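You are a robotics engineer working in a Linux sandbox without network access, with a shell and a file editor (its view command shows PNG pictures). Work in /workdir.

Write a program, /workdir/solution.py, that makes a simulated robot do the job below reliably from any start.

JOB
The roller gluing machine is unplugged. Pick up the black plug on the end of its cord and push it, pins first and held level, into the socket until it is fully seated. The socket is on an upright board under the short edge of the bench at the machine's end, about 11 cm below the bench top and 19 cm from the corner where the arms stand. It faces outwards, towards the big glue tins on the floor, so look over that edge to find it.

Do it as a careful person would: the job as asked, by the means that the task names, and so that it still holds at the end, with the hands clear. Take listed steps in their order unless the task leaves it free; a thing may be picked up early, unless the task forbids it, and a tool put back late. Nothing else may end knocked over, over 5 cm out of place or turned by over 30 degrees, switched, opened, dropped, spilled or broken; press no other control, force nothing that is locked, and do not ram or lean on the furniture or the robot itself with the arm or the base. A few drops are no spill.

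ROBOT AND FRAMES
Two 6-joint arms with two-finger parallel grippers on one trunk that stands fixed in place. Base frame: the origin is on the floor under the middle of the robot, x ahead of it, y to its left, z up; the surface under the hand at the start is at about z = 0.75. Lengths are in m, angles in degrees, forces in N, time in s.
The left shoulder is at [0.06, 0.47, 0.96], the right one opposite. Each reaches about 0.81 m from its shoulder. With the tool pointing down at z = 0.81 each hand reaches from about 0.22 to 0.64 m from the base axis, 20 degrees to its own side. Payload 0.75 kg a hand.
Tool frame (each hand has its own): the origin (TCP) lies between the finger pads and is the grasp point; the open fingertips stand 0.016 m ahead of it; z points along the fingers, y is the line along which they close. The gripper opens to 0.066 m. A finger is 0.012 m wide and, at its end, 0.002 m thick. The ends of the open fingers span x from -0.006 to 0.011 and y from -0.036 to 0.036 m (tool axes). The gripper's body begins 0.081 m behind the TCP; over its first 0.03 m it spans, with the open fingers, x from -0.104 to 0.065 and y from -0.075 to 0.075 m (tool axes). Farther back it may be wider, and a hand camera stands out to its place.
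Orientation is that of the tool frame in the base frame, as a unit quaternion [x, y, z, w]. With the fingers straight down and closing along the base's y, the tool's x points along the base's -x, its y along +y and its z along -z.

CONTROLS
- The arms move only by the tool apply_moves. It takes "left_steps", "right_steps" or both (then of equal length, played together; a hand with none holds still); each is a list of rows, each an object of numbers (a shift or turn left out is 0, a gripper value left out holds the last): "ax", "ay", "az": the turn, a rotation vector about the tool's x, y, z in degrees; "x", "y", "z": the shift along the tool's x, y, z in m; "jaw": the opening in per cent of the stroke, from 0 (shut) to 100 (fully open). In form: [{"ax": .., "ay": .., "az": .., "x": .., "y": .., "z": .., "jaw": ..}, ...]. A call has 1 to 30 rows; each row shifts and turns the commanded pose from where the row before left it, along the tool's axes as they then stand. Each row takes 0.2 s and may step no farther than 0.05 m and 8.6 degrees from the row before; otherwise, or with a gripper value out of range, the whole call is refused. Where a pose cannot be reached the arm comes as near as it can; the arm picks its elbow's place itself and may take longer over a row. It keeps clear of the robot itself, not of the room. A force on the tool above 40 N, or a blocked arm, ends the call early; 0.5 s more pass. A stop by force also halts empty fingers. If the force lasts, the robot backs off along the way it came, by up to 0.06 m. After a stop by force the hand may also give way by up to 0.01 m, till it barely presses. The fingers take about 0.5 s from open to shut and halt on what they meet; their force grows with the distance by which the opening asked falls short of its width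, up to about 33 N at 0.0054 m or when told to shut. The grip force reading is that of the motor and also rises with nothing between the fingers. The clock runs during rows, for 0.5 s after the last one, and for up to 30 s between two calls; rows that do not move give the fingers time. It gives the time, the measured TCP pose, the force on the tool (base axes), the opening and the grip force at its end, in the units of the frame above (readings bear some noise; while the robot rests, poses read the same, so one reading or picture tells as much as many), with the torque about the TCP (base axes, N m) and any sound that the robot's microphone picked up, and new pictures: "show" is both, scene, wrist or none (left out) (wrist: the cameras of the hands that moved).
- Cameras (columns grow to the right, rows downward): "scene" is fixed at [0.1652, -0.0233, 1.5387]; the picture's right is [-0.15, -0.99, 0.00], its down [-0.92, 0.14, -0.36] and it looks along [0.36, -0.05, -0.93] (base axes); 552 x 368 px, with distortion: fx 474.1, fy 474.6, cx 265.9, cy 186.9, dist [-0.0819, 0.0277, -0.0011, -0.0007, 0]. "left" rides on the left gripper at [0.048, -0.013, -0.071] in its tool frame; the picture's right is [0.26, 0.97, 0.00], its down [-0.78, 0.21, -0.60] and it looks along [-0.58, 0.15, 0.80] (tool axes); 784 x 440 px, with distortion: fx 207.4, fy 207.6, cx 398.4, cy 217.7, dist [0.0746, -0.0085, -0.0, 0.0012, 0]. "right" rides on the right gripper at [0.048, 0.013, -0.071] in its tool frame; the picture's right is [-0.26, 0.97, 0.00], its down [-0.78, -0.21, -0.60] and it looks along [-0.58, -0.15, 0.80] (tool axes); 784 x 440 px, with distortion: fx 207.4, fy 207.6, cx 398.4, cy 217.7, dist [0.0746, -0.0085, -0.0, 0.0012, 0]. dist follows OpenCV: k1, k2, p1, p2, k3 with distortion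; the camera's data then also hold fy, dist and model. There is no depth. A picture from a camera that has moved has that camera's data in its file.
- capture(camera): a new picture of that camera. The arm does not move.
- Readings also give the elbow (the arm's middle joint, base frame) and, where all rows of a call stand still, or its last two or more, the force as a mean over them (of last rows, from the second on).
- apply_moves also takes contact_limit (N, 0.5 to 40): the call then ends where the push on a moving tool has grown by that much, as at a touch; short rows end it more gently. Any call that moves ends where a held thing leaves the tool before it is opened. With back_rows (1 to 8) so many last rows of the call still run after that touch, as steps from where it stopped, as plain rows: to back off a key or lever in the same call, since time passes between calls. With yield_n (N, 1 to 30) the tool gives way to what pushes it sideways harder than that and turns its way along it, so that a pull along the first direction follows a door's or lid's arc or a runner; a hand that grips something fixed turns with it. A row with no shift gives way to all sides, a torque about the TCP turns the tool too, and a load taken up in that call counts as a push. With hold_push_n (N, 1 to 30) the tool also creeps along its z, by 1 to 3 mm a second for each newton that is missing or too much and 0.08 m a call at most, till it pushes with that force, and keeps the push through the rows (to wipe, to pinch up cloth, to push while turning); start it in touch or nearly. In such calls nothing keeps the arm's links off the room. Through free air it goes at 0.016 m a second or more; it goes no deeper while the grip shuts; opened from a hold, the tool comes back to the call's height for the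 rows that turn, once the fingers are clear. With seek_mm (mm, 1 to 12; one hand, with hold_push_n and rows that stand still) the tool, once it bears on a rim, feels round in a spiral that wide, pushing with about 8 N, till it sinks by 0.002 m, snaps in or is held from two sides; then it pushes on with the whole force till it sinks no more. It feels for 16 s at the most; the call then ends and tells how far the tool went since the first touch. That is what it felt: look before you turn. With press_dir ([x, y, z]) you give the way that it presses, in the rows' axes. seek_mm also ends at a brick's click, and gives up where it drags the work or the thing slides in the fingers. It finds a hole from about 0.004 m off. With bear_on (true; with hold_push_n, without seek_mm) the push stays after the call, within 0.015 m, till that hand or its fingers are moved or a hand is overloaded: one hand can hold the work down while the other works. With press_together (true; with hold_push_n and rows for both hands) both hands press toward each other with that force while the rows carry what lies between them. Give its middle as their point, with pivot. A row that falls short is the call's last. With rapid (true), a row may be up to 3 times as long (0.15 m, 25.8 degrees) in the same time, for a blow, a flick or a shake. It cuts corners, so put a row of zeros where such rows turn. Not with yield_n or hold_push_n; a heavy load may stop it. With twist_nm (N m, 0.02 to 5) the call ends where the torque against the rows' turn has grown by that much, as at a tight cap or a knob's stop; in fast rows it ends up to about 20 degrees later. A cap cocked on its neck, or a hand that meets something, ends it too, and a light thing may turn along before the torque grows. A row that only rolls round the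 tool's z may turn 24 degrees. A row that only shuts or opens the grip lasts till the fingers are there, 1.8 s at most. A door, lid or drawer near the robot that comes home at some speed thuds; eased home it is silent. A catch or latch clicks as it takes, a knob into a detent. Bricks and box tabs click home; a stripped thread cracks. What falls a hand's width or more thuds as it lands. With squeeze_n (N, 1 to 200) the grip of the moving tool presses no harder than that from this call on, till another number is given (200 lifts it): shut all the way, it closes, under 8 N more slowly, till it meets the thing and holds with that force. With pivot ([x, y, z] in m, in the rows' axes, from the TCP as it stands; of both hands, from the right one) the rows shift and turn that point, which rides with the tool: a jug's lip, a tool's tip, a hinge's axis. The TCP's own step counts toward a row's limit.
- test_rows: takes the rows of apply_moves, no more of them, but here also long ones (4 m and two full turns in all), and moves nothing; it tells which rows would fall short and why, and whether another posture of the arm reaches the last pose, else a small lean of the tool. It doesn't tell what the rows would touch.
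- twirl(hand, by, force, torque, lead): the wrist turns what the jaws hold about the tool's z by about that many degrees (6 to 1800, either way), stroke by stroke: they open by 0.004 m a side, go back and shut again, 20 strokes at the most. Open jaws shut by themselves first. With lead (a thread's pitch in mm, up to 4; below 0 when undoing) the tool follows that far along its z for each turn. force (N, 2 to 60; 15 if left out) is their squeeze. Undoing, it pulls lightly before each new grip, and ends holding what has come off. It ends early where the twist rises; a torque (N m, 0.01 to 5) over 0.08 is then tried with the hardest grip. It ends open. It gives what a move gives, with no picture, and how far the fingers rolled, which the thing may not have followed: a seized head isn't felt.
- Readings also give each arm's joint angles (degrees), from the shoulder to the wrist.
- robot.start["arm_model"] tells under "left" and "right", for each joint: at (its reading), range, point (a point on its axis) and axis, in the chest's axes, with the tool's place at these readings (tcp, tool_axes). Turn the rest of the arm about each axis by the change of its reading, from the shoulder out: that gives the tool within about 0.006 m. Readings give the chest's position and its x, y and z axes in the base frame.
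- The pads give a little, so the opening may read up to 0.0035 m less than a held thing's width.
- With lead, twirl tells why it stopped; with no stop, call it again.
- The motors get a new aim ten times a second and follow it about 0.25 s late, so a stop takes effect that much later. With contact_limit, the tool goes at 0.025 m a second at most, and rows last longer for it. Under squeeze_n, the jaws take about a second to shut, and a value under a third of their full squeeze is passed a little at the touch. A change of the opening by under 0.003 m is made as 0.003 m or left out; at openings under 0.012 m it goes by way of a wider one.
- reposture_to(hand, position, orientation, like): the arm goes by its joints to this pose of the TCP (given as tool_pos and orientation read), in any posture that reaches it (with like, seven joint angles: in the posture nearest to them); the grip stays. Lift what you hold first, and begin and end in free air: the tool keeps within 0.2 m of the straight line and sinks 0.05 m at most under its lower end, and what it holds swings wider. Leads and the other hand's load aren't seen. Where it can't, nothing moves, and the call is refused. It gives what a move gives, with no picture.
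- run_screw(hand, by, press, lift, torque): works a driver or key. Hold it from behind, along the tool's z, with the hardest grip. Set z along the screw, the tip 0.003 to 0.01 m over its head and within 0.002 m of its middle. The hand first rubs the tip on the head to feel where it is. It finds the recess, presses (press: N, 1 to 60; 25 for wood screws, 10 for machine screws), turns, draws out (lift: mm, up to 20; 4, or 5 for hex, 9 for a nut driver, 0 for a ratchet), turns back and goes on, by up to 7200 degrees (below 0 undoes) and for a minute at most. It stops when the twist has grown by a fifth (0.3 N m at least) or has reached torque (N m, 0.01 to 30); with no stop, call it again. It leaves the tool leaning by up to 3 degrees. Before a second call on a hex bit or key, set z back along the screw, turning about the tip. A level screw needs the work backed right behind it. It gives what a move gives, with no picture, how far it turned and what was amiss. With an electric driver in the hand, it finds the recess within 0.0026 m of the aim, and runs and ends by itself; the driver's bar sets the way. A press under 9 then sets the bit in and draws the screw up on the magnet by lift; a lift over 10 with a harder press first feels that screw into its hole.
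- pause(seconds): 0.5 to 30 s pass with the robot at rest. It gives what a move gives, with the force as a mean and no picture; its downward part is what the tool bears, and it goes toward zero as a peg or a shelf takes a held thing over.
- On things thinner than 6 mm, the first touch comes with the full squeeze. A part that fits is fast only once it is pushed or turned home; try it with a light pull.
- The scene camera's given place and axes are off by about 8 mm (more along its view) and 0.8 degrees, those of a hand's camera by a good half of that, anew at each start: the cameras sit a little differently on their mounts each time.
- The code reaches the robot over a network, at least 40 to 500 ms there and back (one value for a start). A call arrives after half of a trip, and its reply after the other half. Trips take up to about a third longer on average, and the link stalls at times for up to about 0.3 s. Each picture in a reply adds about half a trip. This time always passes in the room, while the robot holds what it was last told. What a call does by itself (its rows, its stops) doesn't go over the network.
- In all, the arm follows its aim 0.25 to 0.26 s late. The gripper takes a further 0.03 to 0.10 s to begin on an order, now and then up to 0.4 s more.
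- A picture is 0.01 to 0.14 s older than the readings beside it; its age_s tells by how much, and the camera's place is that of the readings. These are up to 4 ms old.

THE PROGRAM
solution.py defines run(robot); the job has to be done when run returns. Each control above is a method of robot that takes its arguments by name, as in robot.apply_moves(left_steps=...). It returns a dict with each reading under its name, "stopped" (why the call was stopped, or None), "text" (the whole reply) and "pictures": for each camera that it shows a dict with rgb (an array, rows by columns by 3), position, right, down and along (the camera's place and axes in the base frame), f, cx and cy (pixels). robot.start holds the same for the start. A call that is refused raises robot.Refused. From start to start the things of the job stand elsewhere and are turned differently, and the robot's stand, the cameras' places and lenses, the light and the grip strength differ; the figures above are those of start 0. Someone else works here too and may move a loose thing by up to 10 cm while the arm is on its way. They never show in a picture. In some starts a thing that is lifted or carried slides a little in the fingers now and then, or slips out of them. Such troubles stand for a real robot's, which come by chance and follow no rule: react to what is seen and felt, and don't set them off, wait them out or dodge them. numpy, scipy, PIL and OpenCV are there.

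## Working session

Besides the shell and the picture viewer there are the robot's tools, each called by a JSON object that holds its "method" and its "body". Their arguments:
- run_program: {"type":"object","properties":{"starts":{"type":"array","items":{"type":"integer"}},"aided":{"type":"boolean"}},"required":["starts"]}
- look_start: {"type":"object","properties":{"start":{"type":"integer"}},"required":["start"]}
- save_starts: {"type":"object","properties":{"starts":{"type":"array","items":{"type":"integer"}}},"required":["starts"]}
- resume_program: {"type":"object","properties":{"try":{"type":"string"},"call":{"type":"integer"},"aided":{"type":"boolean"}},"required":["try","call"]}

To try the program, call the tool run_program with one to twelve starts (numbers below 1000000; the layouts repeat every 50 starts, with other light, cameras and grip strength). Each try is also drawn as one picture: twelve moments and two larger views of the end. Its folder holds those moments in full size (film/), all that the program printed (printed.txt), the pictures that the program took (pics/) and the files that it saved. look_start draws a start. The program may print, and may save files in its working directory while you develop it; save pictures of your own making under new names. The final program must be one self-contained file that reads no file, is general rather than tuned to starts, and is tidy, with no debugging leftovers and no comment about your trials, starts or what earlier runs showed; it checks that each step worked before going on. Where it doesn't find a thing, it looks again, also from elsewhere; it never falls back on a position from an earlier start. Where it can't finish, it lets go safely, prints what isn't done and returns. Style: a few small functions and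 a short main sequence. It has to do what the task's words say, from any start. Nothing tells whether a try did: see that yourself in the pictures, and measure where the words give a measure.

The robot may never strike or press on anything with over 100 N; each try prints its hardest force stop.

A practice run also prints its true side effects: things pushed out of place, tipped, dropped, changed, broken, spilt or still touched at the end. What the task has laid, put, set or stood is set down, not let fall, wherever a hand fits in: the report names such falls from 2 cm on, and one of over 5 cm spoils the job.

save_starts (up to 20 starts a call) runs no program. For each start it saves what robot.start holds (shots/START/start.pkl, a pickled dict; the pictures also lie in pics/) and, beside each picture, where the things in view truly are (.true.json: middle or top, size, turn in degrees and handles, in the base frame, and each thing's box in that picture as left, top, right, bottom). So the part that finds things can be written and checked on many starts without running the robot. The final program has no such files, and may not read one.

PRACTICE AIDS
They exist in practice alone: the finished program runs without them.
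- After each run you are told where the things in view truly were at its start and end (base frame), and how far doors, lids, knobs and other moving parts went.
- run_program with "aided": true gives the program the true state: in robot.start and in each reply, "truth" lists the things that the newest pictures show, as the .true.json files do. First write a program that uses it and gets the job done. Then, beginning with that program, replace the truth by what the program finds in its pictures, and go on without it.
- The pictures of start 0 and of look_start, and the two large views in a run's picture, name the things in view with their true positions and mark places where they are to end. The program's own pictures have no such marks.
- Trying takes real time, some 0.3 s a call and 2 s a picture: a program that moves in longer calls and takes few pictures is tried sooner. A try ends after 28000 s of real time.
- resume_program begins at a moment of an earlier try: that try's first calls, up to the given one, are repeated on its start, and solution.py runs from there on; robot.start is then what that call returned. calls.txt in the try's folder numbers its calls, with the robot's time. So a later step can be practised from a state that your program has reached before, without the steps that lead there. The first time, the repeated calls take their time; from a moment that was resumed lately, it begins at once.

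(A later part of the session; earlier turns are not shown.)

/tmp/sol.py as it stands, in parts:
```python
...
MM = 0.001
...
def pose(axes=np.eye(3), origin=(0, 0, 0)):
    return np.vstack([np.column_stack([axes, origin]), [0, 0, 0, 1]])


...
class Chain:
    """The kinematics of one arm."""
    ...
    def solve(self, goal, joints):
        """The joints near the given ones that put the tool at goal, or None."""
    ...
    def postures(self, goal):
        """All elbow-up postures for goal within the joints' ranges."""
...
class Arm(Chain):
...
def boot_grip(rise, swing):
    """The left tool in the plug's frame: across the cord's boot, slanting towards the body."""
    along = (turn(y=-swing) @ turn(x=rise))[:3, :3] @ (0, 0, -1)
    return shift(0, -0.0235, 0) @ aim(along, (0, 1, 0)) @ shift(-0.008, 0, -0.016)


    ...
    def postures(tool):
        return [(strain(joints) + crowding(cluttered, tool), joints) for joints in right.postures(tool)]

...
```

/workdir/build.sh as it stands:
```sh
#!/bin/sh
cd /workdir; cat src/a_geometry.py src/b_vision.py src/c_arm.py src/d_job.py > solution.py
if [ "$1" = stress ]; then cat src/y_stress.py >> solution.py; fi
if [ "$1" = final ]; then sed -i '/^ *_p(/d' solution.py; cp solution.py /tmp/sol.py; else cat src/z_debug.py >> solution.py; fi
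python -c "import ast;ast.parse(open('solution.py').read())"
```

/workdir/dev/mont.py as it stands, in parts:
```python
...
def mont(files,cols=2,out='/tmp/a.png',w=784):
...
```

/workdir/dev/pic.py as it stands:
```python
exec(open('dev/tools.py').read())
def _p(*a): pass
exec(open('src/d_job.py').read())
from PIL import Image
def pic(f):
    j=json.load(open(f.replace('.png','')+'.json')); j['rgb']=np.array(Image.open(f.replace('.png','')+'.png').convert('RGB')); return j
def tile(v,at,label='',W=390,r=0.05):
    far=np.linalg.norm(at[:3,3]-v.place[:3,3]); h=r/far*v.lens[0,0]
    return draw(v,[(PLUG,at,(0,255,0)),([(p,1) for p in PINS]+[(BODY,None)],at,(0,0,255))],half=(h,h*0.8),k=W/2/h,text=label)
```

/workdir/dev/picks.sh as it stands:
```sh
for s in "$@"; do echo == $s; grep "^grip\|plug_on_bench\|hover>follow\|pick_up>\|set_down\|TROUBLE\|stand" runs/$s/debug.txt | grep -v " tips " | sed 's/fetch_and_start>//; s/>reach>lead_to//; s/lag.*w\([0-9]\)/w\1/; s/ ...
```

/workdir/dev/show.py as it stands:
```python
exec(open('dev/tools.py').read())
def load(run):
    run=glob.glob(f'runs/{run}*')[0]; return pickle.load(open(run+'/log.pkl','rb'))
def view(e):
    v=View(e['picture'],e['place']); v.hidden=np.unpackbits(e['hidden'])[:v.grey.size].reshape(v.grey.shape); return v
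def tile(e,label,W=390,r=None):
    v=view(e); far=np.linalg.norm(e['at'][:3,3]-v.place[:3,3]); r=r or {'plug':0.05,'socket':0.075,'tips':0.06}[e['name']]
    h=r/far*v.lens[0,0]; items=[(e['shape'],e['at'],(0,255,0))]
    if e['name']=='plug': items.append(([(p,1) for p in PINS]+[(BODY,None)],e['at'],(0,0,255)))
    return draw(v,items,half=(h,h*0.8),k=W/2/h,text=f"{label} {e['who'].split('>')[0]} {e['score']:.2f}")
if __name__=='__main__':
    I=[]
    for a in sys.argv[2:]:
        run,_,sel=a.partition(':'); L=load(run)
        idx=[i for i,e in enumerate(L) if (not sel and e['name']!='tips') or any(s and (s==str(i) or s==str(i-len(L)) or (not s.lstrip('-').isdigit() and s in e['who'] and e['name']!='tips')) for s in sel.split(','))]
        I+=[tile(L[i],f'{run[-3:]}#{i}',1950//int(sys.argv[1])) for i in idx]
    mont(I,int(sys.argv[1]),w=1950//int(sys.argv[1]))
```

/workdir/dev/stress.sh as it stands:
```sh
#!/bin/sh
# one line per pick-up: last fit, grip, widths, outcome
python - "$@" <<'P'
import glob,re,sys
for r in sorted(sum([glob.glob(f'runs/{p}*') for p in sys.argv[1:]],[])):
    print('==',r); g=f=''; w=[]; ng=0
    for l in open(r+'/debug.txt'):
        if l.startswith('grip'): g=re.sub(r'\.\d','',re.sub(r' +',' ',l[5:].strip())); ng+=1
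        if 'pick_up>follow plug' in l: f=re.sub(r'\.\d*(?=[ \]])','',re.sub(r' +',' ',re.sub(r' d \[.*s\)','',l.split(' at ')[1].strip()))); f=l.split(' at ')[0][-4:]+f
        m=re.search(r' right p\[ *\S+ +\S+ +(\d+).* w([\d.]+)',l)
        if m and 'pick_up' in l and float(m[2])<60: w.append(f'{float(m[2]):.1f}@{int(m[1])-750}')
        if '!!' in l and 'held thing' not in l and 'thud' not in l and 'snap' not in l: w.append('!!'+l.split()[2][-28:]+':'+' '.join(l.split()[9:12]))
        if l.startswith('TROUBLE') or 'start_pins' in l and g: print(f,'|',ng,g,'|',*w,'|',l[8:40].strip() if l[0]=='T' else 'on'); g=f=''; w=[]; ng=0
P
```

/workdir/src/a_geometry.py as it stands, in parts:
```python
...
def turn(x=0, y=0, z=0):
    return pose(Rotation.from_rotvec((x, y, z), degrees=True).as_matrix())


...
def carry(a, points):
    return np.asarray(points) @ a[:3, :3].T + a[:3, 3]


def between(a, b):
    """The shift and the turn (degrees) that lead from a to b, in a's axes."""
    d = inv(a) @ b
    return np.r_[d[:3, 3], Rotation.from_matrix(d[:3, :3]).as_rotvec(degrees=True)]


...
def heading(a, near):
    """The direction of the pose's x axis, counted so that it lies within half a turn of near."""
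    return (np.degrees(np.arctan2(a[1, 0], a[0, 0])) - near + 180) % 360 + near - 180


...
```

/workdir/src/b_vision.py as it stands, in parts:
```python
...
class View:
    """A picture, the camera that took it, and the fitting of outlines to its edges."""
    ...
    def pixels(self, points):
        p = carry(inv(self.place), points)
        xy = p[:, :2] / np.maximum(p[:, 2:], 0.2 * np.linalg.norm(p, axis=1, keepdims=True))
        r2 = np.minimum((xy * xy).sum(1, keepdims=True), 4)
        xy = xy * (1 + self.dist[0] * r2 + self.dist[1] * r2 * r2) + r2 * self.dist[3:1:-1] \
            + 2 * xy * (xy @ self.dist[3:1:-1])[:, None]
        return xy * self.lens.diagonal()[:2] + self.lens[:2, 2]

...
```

```bash
cd /workdir && sh dev/stress.sh 048; grep -n "hand_over\|boot\|TROUBLE\|!!" runs/048_start3/debug.txt | grep -v " tips " | sed 's/fetch_and_start>//; s/>reach>lead_to//; s/lag.*w\([0-9]\)/w\1/; s/{.*//; s/  */ /g' | cut -c1-190
```

```text
== runs/048_start3
0.73[450 -59 772 ] [-54 -46 -1] | 1 lean -45 side -0 flip -1 [46 59 47 -0 74 9] [ 31 34 108 98 41. -134] False | 35.1@25 35.1@55 0.0@77 | the plug left the right hand
0.75[435 -39 774] [-84 -38 -26] | 1 lean -30 side 25 flip -1 [46 67 32 5 85 40] [ 30 36 97 68 46 -81] False | 41.5@32 41.5@75 41.5@79 41.5@79 41.5@80 | the plug had to be stood up firs
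0.74[454 -77 771] [-58 -47 -2] | 1 lean -45 side -0 flip -1 [44 57 53 0 71 11. ] [ 32 33 110 103 38 -137. ] False | 35.0@24 35.3@54 35.7@76 0.0@76 | the plug left the right hand
0.76[451 -27 776] [95 33 33 ] | 1 lean 45 side -25 flip 1 [ 57 68. 33 -24 81 56] [ 28 45. 79. 51 69 -94] True | 41.4@36 41.4@66 41.4@75 39.6@77 37.4@78 | the plug is not where it should
0.57[451 -13 771] [97 29 40] | 1 lean 30 side -70 flip 1 [48 46 76 5 32 59] [ 31 53 64 46 98 -71] True | 24.0@35 24.0@67 23.2@92 23.2@91 23.2@92 | the boot was not gripped
0.76[456 -21 778] [94 29 38] | 1 lean 45 side -25 flip 1 [ 55 64 39 -21 75 49] [ 28 45. 79. 51 69 -94] True | 41.3@37 41.3@75 41.3@78 0.0@81 | the plug left the right hand
== runs/048_start30
0.76[391 -7 772] [-151 43 -1] | 1 lean 45 side -0 flip 1 [ 53 57 50 1 73. -62] [ 31 36 94 59 52 -113] True | 35.2@34 35.2@72 35.2@79 35.2@80 35.2@78 | on
== runs/048_start33
0.85[406 -76 781] [171 3 0] | 1 lean 20 side -0 flip 1 [ 44 38 88 15 41 -47] [ 35 48 60 20 65 -77] True | 35.2@39 35.2@73 35.2@75 35.2@75 35.2@74 | on
== runs/048_start34
0.77[436 -41 781] [-10 -2 -1] | 2 lean -0 side -0 flip 1 [ 49 57 48. -3 74 151] [ 45. 34 86 10 51 129] False | 35.0@40 35.0@78 35.0@82 35.0@82 35.0@80 | the plug had to be stood up firs
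0.81[406 -89 779] [ -7 25 -10] | 1 lean 20 side -0 flip 1 [ 47 38 86 -0 43 147] [ 40 34. 88 23 51 -77] True | 35.0@39 0.0@78 | the plug left the right hand
0.79[411 -83 779] [-10 24 -7] | 1 lean 20 side -0 flip 1 [ 47 43 77 -0 54 149] [ 40 34. 88 23 51 -77] True | 35.0@37 35.0@72 35.0@74 35.0@76 35.0@77 | on
== runs/048_start37
0.79[582 -11 780] [114 1 -6] | 1 lean 30 side -0 flip 1 [40 67 31 3. 53 17] [ 36 52 56 31 63 -80] True | 35.0@39 35.0@75 35.0@83 35.0@85 35.0@82 | on
== runs/048_start8
0.74[405 -42 768] [-56 -45 -10] | 1 lean -45 side 12 flip -1 [50 55 56 1 68 18] [ 29 37 102 84 51 -117] False | 37.6@19 37.6@55 37.6@77 37.6@77 37.6@79 | the plug had to be stood up firs
0.75[447 -54 768 ] [-59 -45 -10] | 1 lean -45 side 12 flip -1 [46 59 49 2 71. 14] [ 42 29 121. 159 29 -154] False | 37.0@19 37.0@48 0.0@53 | the plug left the right hand
 | 0  | | the plug is out of reach
0.79[397 3 766 ] [-90 7 -75] | 1 lean 15 side 70 flip 1 [ 51 65 35 6 80 -129] [ 56 18 129 -142 21 86] True | 23.1@28 23.1@63 23.1@91 23.1@94 23.1@99 | on
25: !! 15 pick_up>carry_low>drive stopped in row 7 (right hand): the held thing left the tool; the commanded pose is now the measured one None []
27:TROUBLE the plug left the right hand
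68:TROUBLE the plug had to be stood up first
105: !! 72 pick_up>carry_low>drive stopped in row 1 (right hand): the held thing left the tool; the commanded pose is now the measured one None []
107:TROUBLE the plug left the right hand
145: c100 hand_over>go left p[413.9 11. 859.7] q[ 39.8 37.7 89. 71.9 41.9 102.5] w66.0 F[-1.1 0.9 -7.4] 
147:c101 t259 #57 hand_over>plug_on_offer plug 0.47 at [ 425.1 -104.2 826.5] [-168.6 21. 14.2] d [-1.2 9.2 4.7 21.2 5.1 0.6] (4.3s) 
148:c101 t259 #58 hand_over>plug_on_offer>follow plug 0.43 at [425.9 -99.9 829.8] [-170.1 3.4 2.2] d [-3.5 5.3 7.6 3.8 -6.3 -4.7] (0.7s) 
149:c101 t259 #59 hand_over>plug_on_offer>follow plug 0.52 at [ 425. -101.4 828.9] [-166.7 -3.8 -3.7] d [ -2.2 6.6 7. -3.9 -12. -1.8] (11.0s) 
150:TROUBLE the plug is not where it should be
188: c128 hand_over>go left p[345. 0.8 897.1] q[ 51.6 24. 100.1 52.7 25.5 116.8] w66.0 F[ 11.3 -12.6 -4.3] 
190:c129 t347 #76 hand_over>plug_on_offer plug 0.62 at [364.2 -93.1 843.5] [-169.7 -10.4 38.6] d [-4.3 -1.8 2.7 -1.7 15.6 -6.2] (3.2s) 
191:c129 t347 #77 hand_over>plug_on_offer>follow plug 0.61 at [364.2 -94.8 841.9] [-169.5 -7.1 36.5] d [-3.3 -0. 1.5 0.9 13.5 -4.3] (0.5s) 
192:c129 t347 #78 hand_over>plug_on_offer>follow plug 0.63 at [364.3 -92.6 843.9] [-168.8 -10.9 40.9] d [-4.6 -2.3 2.9 -2.5 17.9 -5.7] (10.8s) 
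193: c130 hand_over>go left p[346.4 -23.6 879.8] q[ 55.8 27.9 96.7 40.5 18.1 118.5] w66.0 F[-7.6 11.7 3.8] 
194:c131 t363 #79 hand_over>plug_on_offer plug 0.59 at [364.7 -92.2 842. ] [-169.1 -10.3 38.6] d [-0.6 -2.5 -0.7 -2.8 2. -1.6] (0.3s) 
195:c131 t363 #80 hand_over>plug_on_offer>follow plug 0.59 at [364.7 -92.4 841.7] [-169.4 -8.2 38.8] d [-0.5 -2.1 -0.9 -1. 2.2 -0.6] (0.2s) 
196:c131 t363 #81 hand_over>plug_on_offer>follow plug 0.60 at [364.7 -92.1 842. ] [-169. -10.3 38.6] d [-0.7 -2.5 -0.7 -2.9 2. -1.6] (1.8s) 
197: c132 hand_over>go left p[352.5 -38.6 862.6] q[ 57.1 32.1 92.7 32.9 16.6 124.4] w30.0 F[-7. 11. 4.9] 
198:c133 t368 #82 hand_over>plug_on_offer plug 0.59 at [365.2 -91.9 841.6] [-169.8 -8.4 39.7] d [-0.4 -0.4 -0.5 0.1 0.9 -0.5] (0.2s) 
199:c133 t368 #83 hand_over>plug_on_offer>follow plug 0.59 at [365.2 -91.9 841.6] [-169.9 -8.8 39.5] d [-0.4 -0.4 -0.5 -0.1 0.7 -0.8] (0.2s) 
200:c133 t368 #84 hand_over>plug_on_offer>follow plug 0.60 at [365.2 -91.8 841.7] [-169.9 -9. 39.6] d [-0.5 -0.5 -0.4 -0.3 0.8 -0.9] (2.4s) 
201: c134 hand_over>go left p[356.7 -50.5 849.1] q[ 57.6 35.5 89.4 30.9 16.3 125.9] w30.0 F[-8.7 13.1 3.6] 
202: c135 hand_over>go left p[356.9 -50.6 848.8] q[ 57.5 35.6 89. 30.2 16.9 126.6] w30.0 F[-9.1 13.2 2.8] 
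203: c136 hand_over>go left p[356.9 -50.8 849.1] q[ 57.5 35.6 88.9 29.7 17.1 127. ] w30.0 F[-10.5 11.9 3.8] 
204: c137 hand_over>go left p[358.9 -51. 850. ] q[ 57.4 35.7 88.7 30.1 17. 126.7] w30.0 F[-8.7 12.1 4.3] 
205: c138 hand_over>go left p[360.7 -50.9 850.5] q[ 57.3 35.7 88.6 29.7 16.9 126.9] w30.0 F[ 5.8 -9.8 -5.8] 
206:c139 t377 #85 hand_over>plug_on_offer plug 0.64 at [365.7 -91.7 841.5] [-170.1 -7.6 40.2] d [-0.4 -0.1 -0.4 1. 0.7 0.6] (0.3s) 
207:c139 t377 #86 hand_over>plug_on_offer>follow plug 0.64 at [365.7 -91.7 841.6] [-170.1 -8.4 39.8] d [-0.4 -0.1 -0.4 0.5 0.4 0.1] (0.2s) 
208:c139 t377 #87 hand_over>plug_on_offer>follow plug 0.64 at [365.7 -91.7 841.5] [-170.1 -7.1 40.3] d [-0.3 -0.1 -0.4 1.4 0.9 0.9] (3.1s) 
209: boot [-2.6 -1.5 0.7 0.3 -0.7 -0.2]
210: c140 hand_over>go left p[360.7 -51. 850.2] q[ 57.2 35.7 88.9 31.5 16.3 124.7] w30.0 F[ 4.6 -7.7 -4.7] 
211: c141 hand_over>go left p[358.6 -50.1 848.8] q[ 57.3 35.7 88.9 30.9 17. 125.1] w30.0 F[ 1.5 -0.8 -6.9] 
212: c142 hand_over>go left p[358.4 -50.8 848.8] q[ 57.5 35.7 89.1 29.8 16.3 126.6] w30.0 F[ 9.8 -13.6 -6.5] 
213: c143 hand_over>go left p[358.5 -49.2 847.3] q[ 57.3 35.7 89.3 31.1 16.5 125.1] w30.0 F[ 5.9 -8.9 -7.8] 
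214: c144 hand_over>go left p[360.8 -50.6 850.2] q[ 57.3 35.7 88.8 29.6 16.6 126.5] w30.0 F[-0.4 -1.2 -7.3] 
215:c145 t386 #88 hand_over>plug_on_offer plug 0.63 at [365.7 -91.6 841.6] [-170.2 -8.6 40.2] d [-0. -0.1 0. -0.1 0.5 -0.3] (0.2s) 
216:c145 t386 #89 hand_over>plug_on_offer>follow plug 0.63 at [365.7 -91.6 841.7] [-170.4 -7.8 40.7] d [-0. -0.1 0.1 0.6 1. 0.1] (0.2s) 
217:c145 t386 #90 hand_over>plug_on_offer>follow plug 0.64 at [365.8 -91.7 841.4] [-170.2 -8.5 39.1] d [ 0.1 0.1 -0.1 -0. -0.7 -0.1] (3.0s) 
218: boot [-1.6 -2.5 0.2 0. -1.5 -0.5]
219: c146 hand_over>go left p[360.3 -51. 851.3] q[ 57.5 35.4 89.4 30.1 15.3 125.5] w30.0 F[ 11.4 -13.3 -6.8] 
220: c147 hand_over>go left p[359.8 -51.1 851. ] q[ 57.6 35.4 89.6 30.6 15. 125.2] w30.0 F[ 10.3 -15.3 -6.3] 
221: c148 hand_over>go left p[359.5 -50.5 851.1] q[ 57.5 35.3 89.8 31.5 15. 124.1] w30.0 F[ 8.4 -13.9 -8.1] 
222: c149 hand_over>go left p[358.5 -49.8 847.4] q[ 57.5 35.6 89.7 31.7 15.4 123.8] w30.0 F[-10. 13.6 3.6] 
223: c150 hand_over>go left p[359. -50.8 849.9] q[ 57.4 35.5 89.4 31.9 15.9 123.5] w30.0 F[-1.6 -1.2 -8. ] 
224:c151 t396 #91 hand_over>plug_on_offer plug 0.59 at [365.6 -91.6 841.7] [-169.6 -7.3 41.1] d [ 0.1 0. 0. -0.1 0.3 0.9] (0.2s) 
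225:c151 t396 #92 hand_over>plug_on_offer>follow plug 0.60 at [365.6 -91.6 841.8] [-169.7 -7.9 41.1] d [-0. -0.1 0.1 -0.5 0.3 0.5] (0.2s) 
226:c151 t396 #93 hand_over>plug_on_offer>follow plug 0.60 at [365.7 -91.7 841.5] [-169.8 -8.3 39.6] d [ 0.1 0.1 -0.1 -0.8 -1.2 0.2] (3.2s) 
227: boot [-2.1 -1.3 0.3 -0.7 -0.9 0.5]
228: c152 hand_over>take>grip left p[359.4 -50.8 851. ] q[ 57.4 35.4 89.4 31.7 15.8 124. ] w0.0 F[ 1.9 -2.5 -7.8] 
229:TROUBLE the boot was not gripped
268: !! 181 pick_up>carry_low>drive stopped in row 6 (right hand): the held thing left the tool; the commanded pose is now the measured one None []
270:TROUBLE the plug left the right hand
```

View /workdir/runs/048_start3/film.png

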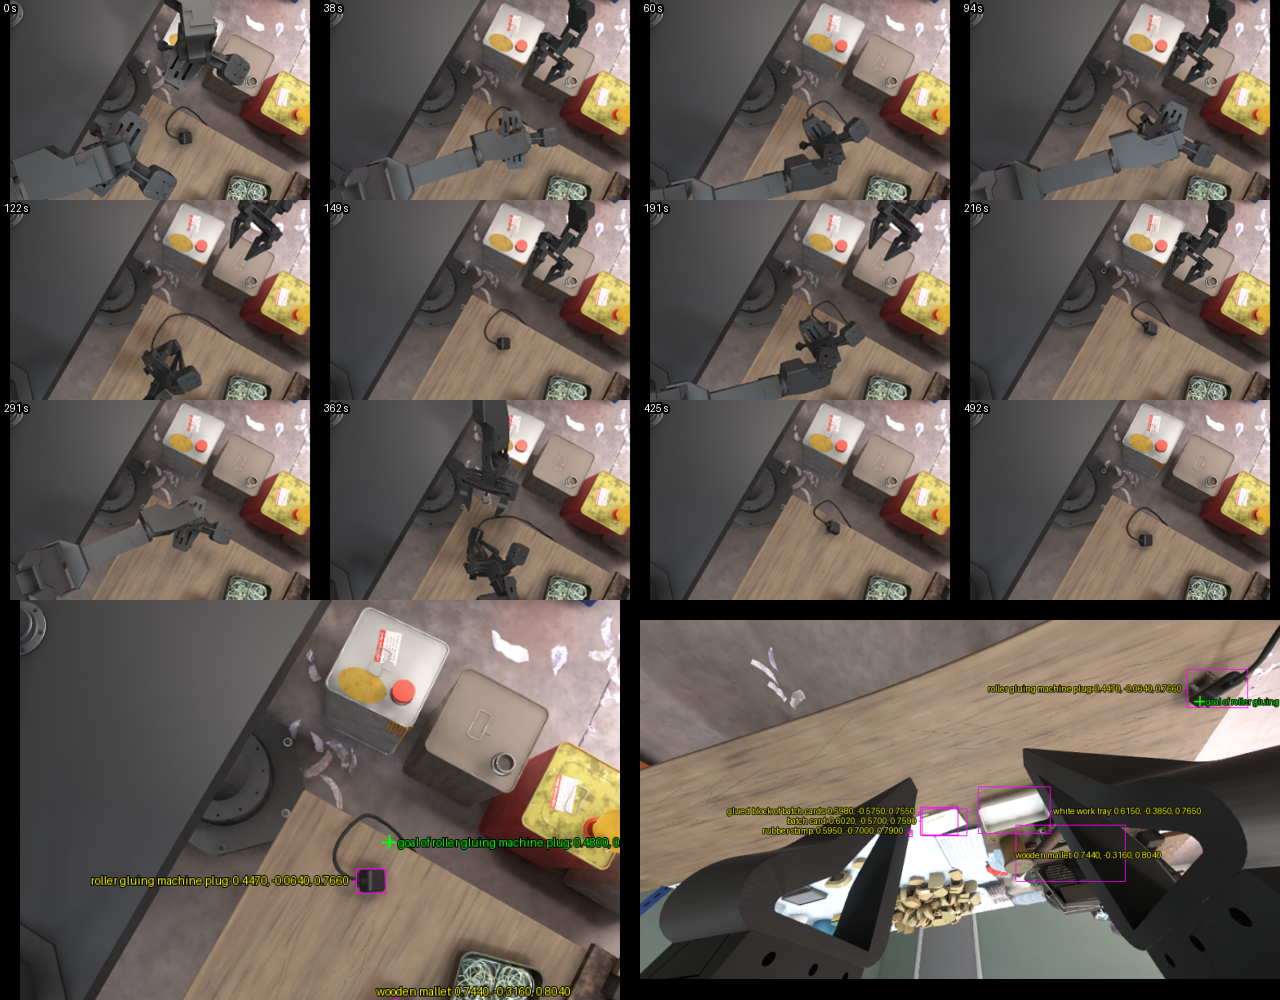

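```bash
cd /workdir && sh dev/picks.sh 048_start3 | cut -c1-140 | grep -v "^ c.*\(hover\|pick_up>go\|take\)" | sed -n 1,200p | grep -v "plug 0\.[0-4]"; sh dev/picks.sh 048_start8 | cut -c1-140 | grep "set_down\|carry_low\|grip l\|TROU" | head -12
```

```text
== 048_start3
c4 t8 #4 find_plug>plug_on_bench plug 0.73 at [465.8 -61.5 776.2] [-56. -43. 0.8] 
c6 t15 #8 find_plug>plug_on_bench plug 0.66 at [447. -61.8 766.7] [-53.3 -46.8 -1. ] 
grip lean -45 side -0 flip -1 [46.6 59.8 47.6 -0.4 74.5 9.2] [ 31.7 34.1 108.8 98.2 41. -134.5] False
 c7 pick_up right p[469.4 -38.2 890.5] q[46.6 47.9 47.7 -0.2 74.7 8.9] w66.0 F[-18.5 -20.3 -2.8] 
c9 t32 #10 pick_up>plug_on_bench plug 0.78 at [450.7 -61.1 771.6] [124.6 46.9 2.6] 
c9 t32 #11 pick_up>plug_on_bench plug 0.76 at [450.7 -61.1 771.5] [-55.2 -46.5 -3. ] 
c11 t39 #13 pick_up>follow plug 0.73 at [450.5 -59.8 772. ] [-54.1 -46.8 -1.8] 
 !! 15 pick_up>carry_low>drive stopped in row 7 (right hand): the held thing left the tool; the commanded pose is now the measured one None 
 c15 pick_up>carry_low right p[407.9 -31.8 827.1] q[ 41.6 48.5 63.5 31.3 68.4 -36.7] w0.0 F[-5. -4.3 -1.2] 
TROUBLE the plug left the right hand
c28 t74 #18 find_plug>plug_on_bench plug 0.67 at [451.6 -40.5 777.1] [-84.3 -38.9 -8.3] 
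c30 t81 #21 find_plug>plug_on_bench plug 0.63 at [ 598.9 -171.2 801.2] [122.3 32.8 -4.5] 
c30 t81 #22 find_plug>plug_on_bench plug 0.62 at [434.8 -39.8 768. ] [-84.2 -37.8 -24.3] 
grip lean -30 side 25 flip -1 [46.5 67.2 32.8 5.6 85.6 40.3] [ 30.9 36.2 97.4 68.9 46.4 -81.8] False
 c31 pick_up right p[459. -19.2 895.6] q[46.8 55.1 32.9 5.1 85.7 40.1] w65.8 F[-21.7 -22.4 -3.9] 
c33 t96 #24 pick_up>plug_on_bench plug 0.74 at [435.9 -40.4 774.6] [-83.7 -38.9 -23.6] 
c33 t96 #25 pick_up>plug_on_bench plug 0.76 at [435.9 -40.4 774. ] [-83.2 -37.2 -25. ] 
c35 t102 #27 pick_up>follow plug 0.75 at [435.6 -39.8 774.8] [-84. -38.1 -26.2] 
 c43 pick_up>carry_low right p[433.2 -29.6 829.1] q[41.5 55.5 47.9 25. 78.3 0.5] w41.5 F[26. 22.3 -5.6] 
 c44 pick_up>carry_low right p[422.4 -45.9 829.7] q[ 36.2 45.9 73. 46.6 62.1 -40.5] w41.5 F[18.4 13.1 -8.3] 
 c45 pick_up>carry_low right p[425.3 -93.9 830.4] q[ 31. 35.7 97.7 69. 46.1 -81.7] w41.5 F[ 13.2 7.9 -10.7] 
TROUBLE the plug had to be stood up first
 c52 clear_hands>set_down right p[435.2 -89.8 885.7] q[ 30.8 29.3 98.1 69.4 45.9 -81.9] w41.3 F[15.6 8.3 -6.7] 
 c53 clear_hands>set_down>go right p[424.1 -94.3 792. ] q[ 31.1 40.5 98. 74.4 44.1 -89.1] w41.3 F[-8.2 -7.5 7.8] 
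c60 t150 #32 find_plug>plug_on_bench plug 0.72 at [469.5 -79.2 776.1] [-60.5 -43.9 -1.2] 
c62 t156 #34 find_plug>plug_on_bench plug 0.62 at [449.7 -78.9 765.7] [124.1 47.2 -0. ] 
c62 t156 #36 find_plug>plug_on_bench plug 0.61 at [449.8 -78.9 765.6] [-56.3 -47. -0.2] 
grip lean -45 side -0 flip -1 [44.9 57.1 53.2 0.3 71.7 11. ] [ 32.7 33.2 110.7 103.8 38.4 -137. ] False
 c63 pick_up right p[474.7 -56.3 889.2] q[44.8 44.9 53.7 0.3 71.4 10.5] w66.0 F[-18.5 -19.1 -2.6] 
c65 t172 #38 pick_up>plug_on_bench plug 0.78 at [453.8 -78.3 771.2] [120.7 47. 2.9] 
c65 t172 #39 pick_up>plug_on_bench plug 0.77 at [453.8 -78.3 771.2] [-59. -46.9 -3. ] 
c67 t178 #41 pick_up>follow plug 0.74 at [454.1 -77.1 771.9] [-58.6 -47.2 -2.5] 
 c71 pick_up>carry_low right p[403.9 -37.5 826.3] q[ 41.1 46.8 67.4 33.2 66.4 -37.1] w35.7 F[18.9 16.3 -5.2] 
 !! 72 pick_up>carry_low>drive stopped in row 1 (right hand): the held thing left the tool; the commanded pose is now the measured one None 
 c72 pick_up>carry_low right p[401.6 -36.6 826.1] q[ 40.9 46.2 69.1 34.9 65.1 -39.6] w0.0 F[-5.2 -3.4 -0.3] 
TROUBLE the plug left the right hand
c85 t214 #46 find_plug>plug_on_bench plug 0.67 at [465.3 -28.6 775.7] [-92.2 32.9 44.8] 
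c87 t221 #48 find_plug>plug_on_bench plug 0.64 at [449.9 -25.2 763.6] [83.9 25.9 43.3] 
c87 t221 #49 find_plug>plug_on_bench plug 0.61 at [ 605.9 -171. 799.3] [126.3 30.7 -6.2] 
grip lean 45 side -25 flip 1 [ 57.1 68. 33.8 -24.2 81.7 56.7] [ 28.7 45. 79. 51.8 69.2 -94.7] True
 c88 pick_up right p[459.1 -1.2 896.1] q[ 57.1 56.7 33. -24. 82.6 56. ] w66.0 F[-17. -27.5 -2. ] 
c90 t237 #52 pick_up>plug_on_bench plug 0.53 at [457.8 -32.8 769.5] [ 39. 13.5 -23.2] 
c90 t237 #53 pick_up>plug_on_bench plug 0.78 at [451.7 -28. 779.5] [94.6 33.3 32.9] 
c92 t243 #55 pick_up>follow plug 0.76 at [451.1 -27.3 776.8] [95.4 33. 33. ] 
 c97 pick_up>carry_low right p[432.7 -57.6 825.4] q[45.2 49.1 57.9 7.8 72.4 -0.4] w41.4 F[20.5 21.6 -5.1] 
 c98 pick_up>carry_low right p[421.8 -81.3 827.5] q[ 36.8 45.6 68.9 30. 70.4 -47.7] w39.6 F[15.6 12.7 -7.6] 
 c99 pick_up>carry_low right p[ 426.2 -102.4 828.5] q[ 28.7 44.9 78.8 51.6 69.3 -94.4] w37.4 F[12.3 7.9 -8.3] 
TROUBLE the plug is not where it should be
 c106 clear_hands>set_down right p[455.5 -14.3 846.9] q[ 53.2 52.6 48.2 -13.6 70.2 46.7] w37.2 F[-11.3 -16.2 0.1] 
 c107 clear_hands>set_down>go right p[448. -24.7 788. ] q[ 53.3 58.1 48.6 -13.9 69.4 47.2] w37.2 F[3.1 3.8 4. ] 
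c114 t304 #64 find_plug>plug_on_bench plug 0.65 at [471.1 -18.2 776.2] [-91.6 28.4 46.2] 
c116 t311 #66 find_plug>plug_on_bench plug 0.71 at [455.4 -15.7 765.6] [85.5 19.6 45.6] 
c116 t311 #67 find_plug>plug_on_bench plug 0.65 at [ 615.5 -174.2 795.4] [125.3 30.8 -5.1] 
grip lean 30 side -70 flip 1 [48.8 46.7 76.3 5.2 32.8 59.9] [ 31.8 53.6 64.1 46.4 98.1 -71.2] True
 c117 pick_up right p[458.3 0. 901.4] q[48.8 34.8 76.5 5. 33.1 60.1] w66.0 F[-11.8 -14.5 2.3] 
c119 t327 #70 pick_up>plug_on_bench plug 0.68 at [454.2 -15.7 771.6] [97.2 28.8 38.1] 
c119 t327 #71 pick_up>plug_on_bench plug 0.68 at [454.4 -15.8 771.2] [96.9 27.8 39.7] 
c121 t332 #73 pick_up>follow plug 0.58 at [451.2 -13.3 772. ] [98.1 29.6 38.8] 
c121 t332 #74 pick_up>follow plug 0.57 at [451.3 -13.4 771.8] [97.9 29.5 40.1] 
 c125 pick_up>carry_low right p[420.7 -45.6 842.3] q[39.7 44.5 68.4 32.3 64.8 1.8] w23.2 F[-1.7 0.4 -8.4] 
 c126 pick_up>carry_low right p[394.8 -75.8 841.5] q[ 35.7 48.1 66. 39.2 81.4 -34.2] w23.2 F[-17.7 -12. 1.5] 
 c127 pick_up>carry_low right p[ 371. -108.6 842.9] q[ 31.8 53.4 64.4 46.3 97.6 -71.1] w23.2 F[-15.6 -9.8 3.7] 
TROUBLE the boot was not gripped
 c157 clear_hands>set_down right p[452.8 -7.2 844.7] q[43.5 43.3 70.7 27.8 44.3 34. ] w23.1 F[18.8 16.4 -6.9] 
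 c158 clear_hands>set_down>go right p[440.7 -17.6 786. ] q[43.7 48.6 71.4 27.7 43.9 34.6] w23.1 F[2.5 1.9 4.9] 
c165 t431 #98 find_plug>plug_on_bench plug 0.68 at [471.3 -22.5 775.8] [-92.9 32.8 45.8] 
c167 t437 #100 find_plug>plug_on_bench plug 0.69 at [455.2 -21.1 766.6] [92.3 28.2 40.7] 
c167 t437 #101 find_plug>plug_on_bench plug 0.64 at [ 612.7 -173.4 797.4] [125.2 32. -6.4] 
grip lean 45 side -25 flip 1 [ 55.9 64.5 39.5 -21.6 75.5 49.4] [ 28.7 45. 79. 51.8 69.2 -94.7] True
 c168 pick_up right p[465.2 1.4 901.5] q[ 55.8 53. 38.8 -21.1 76.1 48.7] w65.7 F[-16.8 -25.9 -2.4] 
c170 t452 #104 pick_up>plug_on_bench plug 0.78 at [457.2 -22.1 778.6] [94.8 30. 37.3] 
c170 t452 #105 pick_up>plug_on_bench plug 0.78 at [457.1 -22.1 778.7] [94.6 30.1 37.9] 
c172 t457 #107 pick_up>follow plug 0.76 at [456.6 -21.6 778.2] [94.7 29.9 38.2] 
 c180 pick_up>carry_low right p[438.4 -52.2 828.9] q[46.3 51. 53.5 4.6 75. -0.5] w41.3 F[21.7 22.9 -4.7] 
 !! 181 pick_up>carry_low>drive stopped in row 6 (right hand): the held thing left the tool; the commanded pose is now the measured one None
 c181 pick_up>carry_low right p[424. -77.9 831.1] q[ 37.4 46.1 66.7 28.5 71.8 -48. ] w0.0 F[ 5.9 5.1 -0.3] 
TROUBLE the plug left the right hand
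grip lean -45 side 12 flip -1 [50.3 55.6 56.6 1.8 68.7 18.2] [ 29.2 37.3 102.6 84.3 51.1 -117.1] False
 c15 pick_up>carry_low right p[383.9 -42.8 827.8] q[ 43.6 44.1 70.8 28.3 66.2 -26.9] w37.6 F[16.8 16.7 -6. ] 
 c16 pick_up>carry_low right p[381.7 -58.2 827.1] q[ 36.4 40.5 87.3 56.3 58.2 -71.8] w37.6 F[14.7 11.2 -9.1] 
 c17 pick_up>carry_low right p[412.8 -94.1 829.2] q[ 29.4 37.1 102.3 83.5 51.3 -116.1] w37.6 F[14. 7.5 -9.8] 
TROUBLE the plug had to be stood up first
 !! 24 clear_hands>set_down>drive stopped in row 3 (right hand): the held thing left the tool; the commanded pose is now the measured one No
 c24 clear_hands>set_down right p[422.5 -89.9 879.5] q[ 29.3 31. 102.7 83.7 50.8 -115.7] w0.0 F[1.7 0. 0.4] 
 c25 clear_hands>set_down>go right p[414.4 -95.2 785. ] q[ 29.2 43.6 100.7 86.9 50.7 -121.9] w0.0 F[-7.8 -4.6 6.5] 
grip lean -45 side 12 flip -1 [46.3 59.2 49.9 2.4 71. 14.6] [ 42.8 29.1 121. 159.4 29.1 -154.3] False
 !! 46 pick_up>carry_low>drive stopped in row 6 (right hand): the held thing left the tool; the commanded pose is now the measured one None 
 c46 pick_up>carry_low right p[379.4 -7.3 803.4] q[ 46.1 51.7 61.5 29.5 67.6 -15.1] w0.0 F[-4.9 -4.6 0.7] 
TROUBLE the plug left the right hand
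```

```bash
cd /workdir && ./build.sh final && ./build.sh && cat > dev/direct.py <<'E'
import pickle,sys,time,glob,numpy as np
exec(open('/tmp/sol.py').read()); np.set_printoptions(precision=0,suppress=True,linewidth=200)
st=pickle.load(open('shots/0/start.pkl','rb')); L=Chain(st,'left'); print(L.low,L.high)
for xyz,a in (([450,-59,772],[-54,-46,-1]),([405,-42,768],[-56,-45,-10]),([435,-39,774],[-84,-38,-26]),([454,-77,771],[-58,-47,-2]),([451,-27,776],[-85,-33,-33]),([438,-89,772],[-76,-45,-2]),([395,-82,772],[-66,-46,-2]),([412,-105,764],[-94,-40,-9]),([397,3,766],[-90,7,-75]),([330,-80,772],[-72,-41,-20]),([500,-110,772],[-55,-45,0]),([500,-60,772],[-55,-45,0]),([450,-150,772],[-55,-45,0]),([520,-180,772],[-55,-45,0])):
    plug=pose(Rotation.from_euler('ZXY',a,degrees=True).as_matrix(),np.array(xyz)*MM); out=[]
    for g in ((50,30),(46,35),(43,42)):
        t=plug@boot_grip(*g); j=L.solve(t,np.array([55,60,50,0,60,0.])); out.append(f"{L.postures(t) or ('x',j)}")
    print(xyz,a,*out)
E
python dev/direct.py | sed 's/array//g'
```

```text
[-175. -104.    2. -175. -105. -175.] [175.  70. 178. 175. 126. 175.]
[450, -59, 772] [-54, -46, -1] [([ 59.,  64.,  36., -11.,  62., -59.]), ([ 59.,  64.,  36., 169., -62., 121.])] [([ 58.,  58.,  48.,  -9.,  50., -55.]), ([ 58.,  58.,  48., 171., -50., 125.])] [([ 58.,  54.,  59., -11.,  39., -48.]), ([ 58.,  54.,  59., 169., -39., 132.])]
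[405, -42, 768] [-56, -45, -10] [([ 63.,  50.,  67., -21.,  42., -40.]), ([ 63.,  50.,  67., 159., -42., 140.])] [([ 63.,  47.,  73., -23.,  33., -34.]), ([ 63.,  47.,  73., 157., -33., 146.])] [([ 63.,  45.,  80., -34.,  24., -19.]), ([ 63.,  45.,  80., 146., -24., 161.])]
[435, -39, 774] [-84, -38, -26] [([ 58.,  43.,  85., -30.,  13., -48.]), ([ 58.,  43.,  85., 150., -13., 132.])] [([ 57.,  43.,  89., -31.,   5., -45.]), ([ 57.,  43.,  89., 149.,  -5., 135.])] [([ 56.,  43.,  93.,   4.,  -6., -75.])]
[454, -77, 771] [-58, -47, -2] ('x', ([ 59.,  71.,  22.,  -8.,  68., -63.])) [([ 58.,  62.,  40.,  -6.,  53., -60.]), ([ 58.,  62.,  40., 174., -53., 120.])] [([ 58.,  57.,  52.,  -7.,  40., -54.]), ([ 58.,  57.,  52., 173., -40., 126.])]
[451, -27, 776] [-85, -33, -33] [([ 57.,  43.,  91., -99.,   9.,  22.]), ([  57.,   43.,   91.,   81.,   -9., -158.])] [([  56.,   43.,   94., -150.,   10.,   75.]), ([  56.,   43.,   94.,   30.,  -10., -105.])] [([  55.,   43.,   97., -170.,   19.,  100.]), ([ 55.,  43.,  97.,  10., -19., -80.])]
[438, -89, 772] [-76, -45, -2] [([ 59.,  63.,  37.,  -3.,  58., -82.])] [([ 58.,  59.,  47.,   2.,  49., -82.])] [([ 57.,  55.,  56.,   6.,  38., -82.]), ([  57.,   55.,   56., -174.,  -38.,   98.])]
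[395, -82, 772] [-66, -46, -2] [([ 63.,  57.,  50.,  -9.,  53., -65.]), ([ 63.,  57.,  50., 171., -53., 115.])] [([ 62.,  53.,  58.,  -6.,  44., -63.]), ([ 62.,  53.,  58., 174., -44., 117.])] [([ 62.,  50.,  67.,  -6.,  33., -58.]), ([ 62.,  50.,  67., 174., -33., 122.])]
[412, -105, 764] [-94, -40, -9] [([ 60.,  55.,  57.,   0.,  39., -95.])] [([  59.,   54.,   61.,    9.,   33., -101.]), ([  59.,   54.,   61., -171.,  -33.,   79.])] [([  58.,   52.,   67.,   21.,   25., -107.]), ([  58.,   52.,   67., -159.,  -25.,   73.])]
[397, 3, 766] [-90, 7, -75] ('x', ([  66.,   71.,   96., -155.,   93.,   91.])) ('x', ([  64.,   74.,   94., -160.,   97.,   95.])) ('x', ([  63.,   77.,   90., -164.,  102.,  100.]))
[330, -80, 772] [-72, -41, -20] [([ 72.,  45.,  78., -37.,  31., -25.]), ([ 72.,  45.,  78., 143., -31., 155.])] [([ 72.,  43.,  84., -46.,  23., -13.]), ([ 72.,  43.,  84., 134., -23., 167.])] [([ 72.,  43.,  89., -70.,  18.,  17.]), ([  72.,   43.,   89.,  110.,  -18., -163.])]
[500, -110, 772] [-55, -45, 0] ('x', None) ('x', None) ('x', None)
[500, -60, 772] [-55, -45, 0] ('x', None) ('x', ([ 54.,  73.,  19.,  -6.,  65., -64.])) [([ 54.,  62.,  41.,  -7.,  47., -58.]), ([ 54.,  62.,  41., 173., -47., 122.])]
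[450, -150, 772] [-55, -45, 0] ('x', None) ('x', None) ('x', None)
[520, -180, 772] [-55, -45, 0] ('x', None) ('x', None) ('x', None)
```

```bash
cd /workdir && python dev/show.py 5 048_start3:22,25,27,46,48,53,55,66,70,73,100,104,107,10,11
```

```text
(no output)
```

View /tmp/a.png

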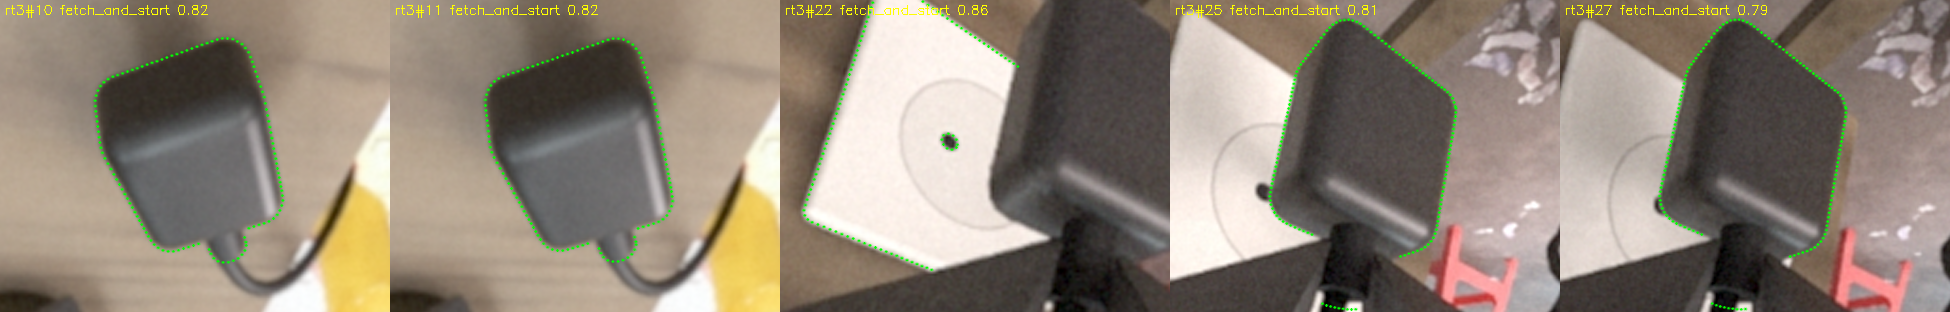

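```bash
cd /workdir && sed -i "s|glob.glob(f'runs/{run}\*')\[0\]|sorted(glob.glob(f'runs/{run}*'))[0]|" dev/show.py && python dev/show.py 5 048_start3:22,25,27,46,48,53,55,66,70,73,100,104,107,10,11
```

```text
(no output)
```

View /tmp/a.png

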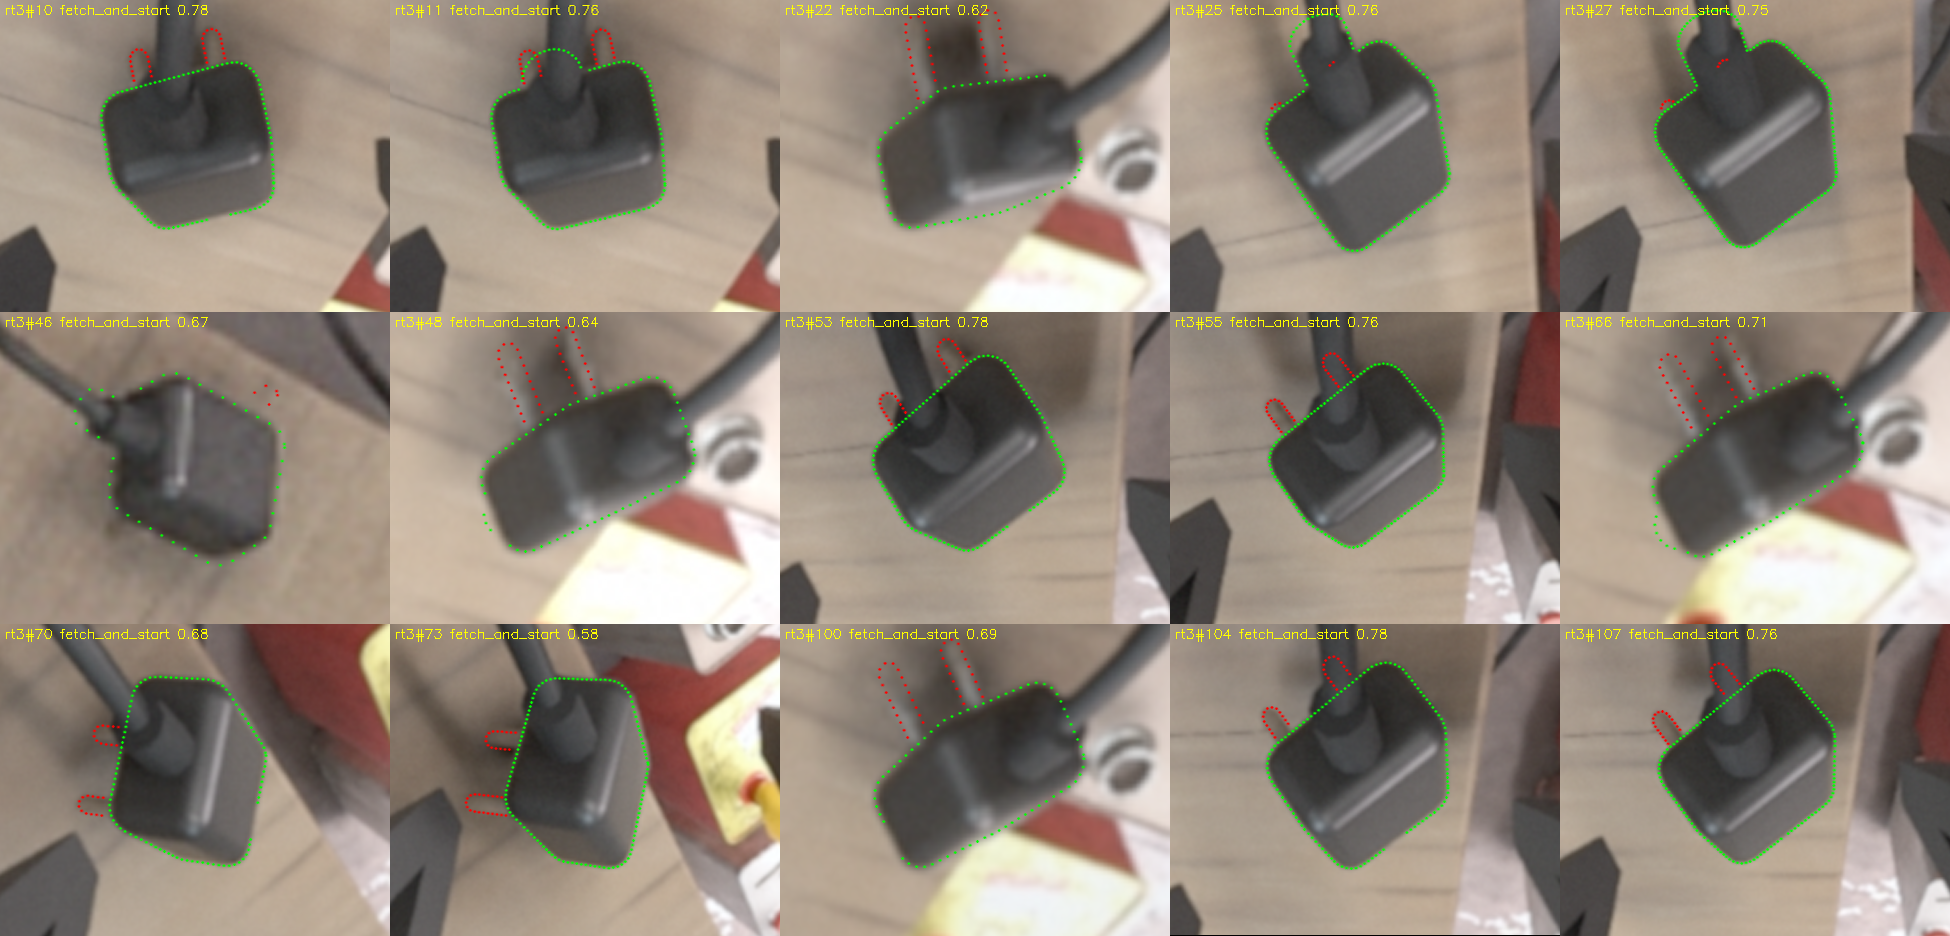

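```bash
cd /workdir && python dev/cases.py 048 && cat > dev/cordtest.py <<'E'
exec(open('dev/pic.py').read())
def view(e):
    v=View(e['picture'],e['place']); v.hidden=np.unpackbits(e['hidden'])[:v.grey.size].reshape(v.grey.shape); return v
L,BEND,K=map(float,sys.argv[1:4])
CORDS=np.array([[(x*s*s,-30-L*s,z*s*s) for s in np.linspace(0,1,20)] for x,z in itertools.product(np.linspace(-BEND,BEND,13),repeat=2)])*MM
def cord(view,plug):
    size=int(K*MM*view.lens[0,0]/between(view.place,plug)[2])|1
    thin=np.minimum(cv2.morphologyEx(np.log(cv2.GaussianBlur(view.grey,(0,0),0.8)+12),cv2.MORPH_BLACKHAT,np.ones((size,size))),0.4)/0.4*(view.hidden==0)
    return [cv2.remap(np.float32(thin),np.float32(view.pixels(carry(at,CORDS.reshape(-1,3))).reshape(len(CORDS),-1,2)),None,cv2.INTER_LINEAR).mean(1).max() for at in (plug,plug@turn(z=180))]
R={k:[] for k in ('scene','surveys','hovers')};I=[]
for f in sorted(glob.glob('dev/cases/*')):
    c=pickle.load(open(f,'rb')); t=c['scene'][0]['truth']
    if t: yaw=t['yaw']; xy=t['centre'][:2]
    elif c['hovers']: yaw=heading(c['hovers'][-1]['at'],0); xy=c['hovers'][-1]['at'][:2,3]
    else: continue
    if t and t['tilt']>170: continue
    if c['name'].startswith('048_start3_') and yaw>0: yaw-=180
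    for k in R:
        if not c[k]: continue
        e=c[k][0]; at=e['at']
        if np.linalg.norm(at[:2,3]-xy)>0.05: continue
        if abs(heading(at,yaw)-yaw)>90: at=at@turn(z=180)
        v=view(e); a,b=cord(v,at); R[k].append((round(float(a-b),2),round(float(a),2),c['name']))
        if a-b<0.25: I.append(tile(v,at,f"{c['name']} {a:.2f} {b:.2f}",W=320,r=0.08))
for k in R: s=sorted(R[k]); print(k,len(s),np.median([x[0] for x in s]),s[:9])
mont(I[:24],6,w=320)
E
python dev/cordtest.py 35 24 18
```

```text
scene 120 0.895 [(-0.24, 0.76, '044_start34_4'), (-0.22, 0.52, '048_start8_18'), (-0.13, 0.76, '047_start8_4'), (-0.12, 0.78, '048_start8_4'), (-0.05, 0.95, '048_start34_4'), (-0.03, 0.96, '047_start8_14'), (0.01, 1.0, '048_start34_37'), (0.05, 1.0, '044_start34_16'), (0.1, 0.13, '046_start20_56')]
surveys 119 0.77 [(-0.32, 0.68, '046_start37_50'), (-0.31, 0.69, '046_start37_78'), (-0.23, 0.77, '046_start37_14'), (-0.21, 0.79, '046_start37_31'), (-0.11, 0.89, '046_start37_89'), (-0.05, 0.94, '046_start37_61'), (-0.01, 0.99, '048_start3_98'), (0.0, 1.0, '047_start8_14'), (0.05, 0.79, '046_start11_111')]
hovers 125 0.76 [(-0.16, 0.14, '044_start34_4'), (-0.16, 0.84, '048_start3_98'), (-0.13, 0.87, '046_start20_45'), (-0.1, 0.9, '048_start3_64'), (-0.08, 0.17, '041_start220_177'), (-0.05, 0.91, '044_start33_16'), (-0.05, 0.95, '048_start34_37'), (-0.02, 0.98, '048_start34_22'), (-0.01, 0.92, '044_start34_16')]
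```

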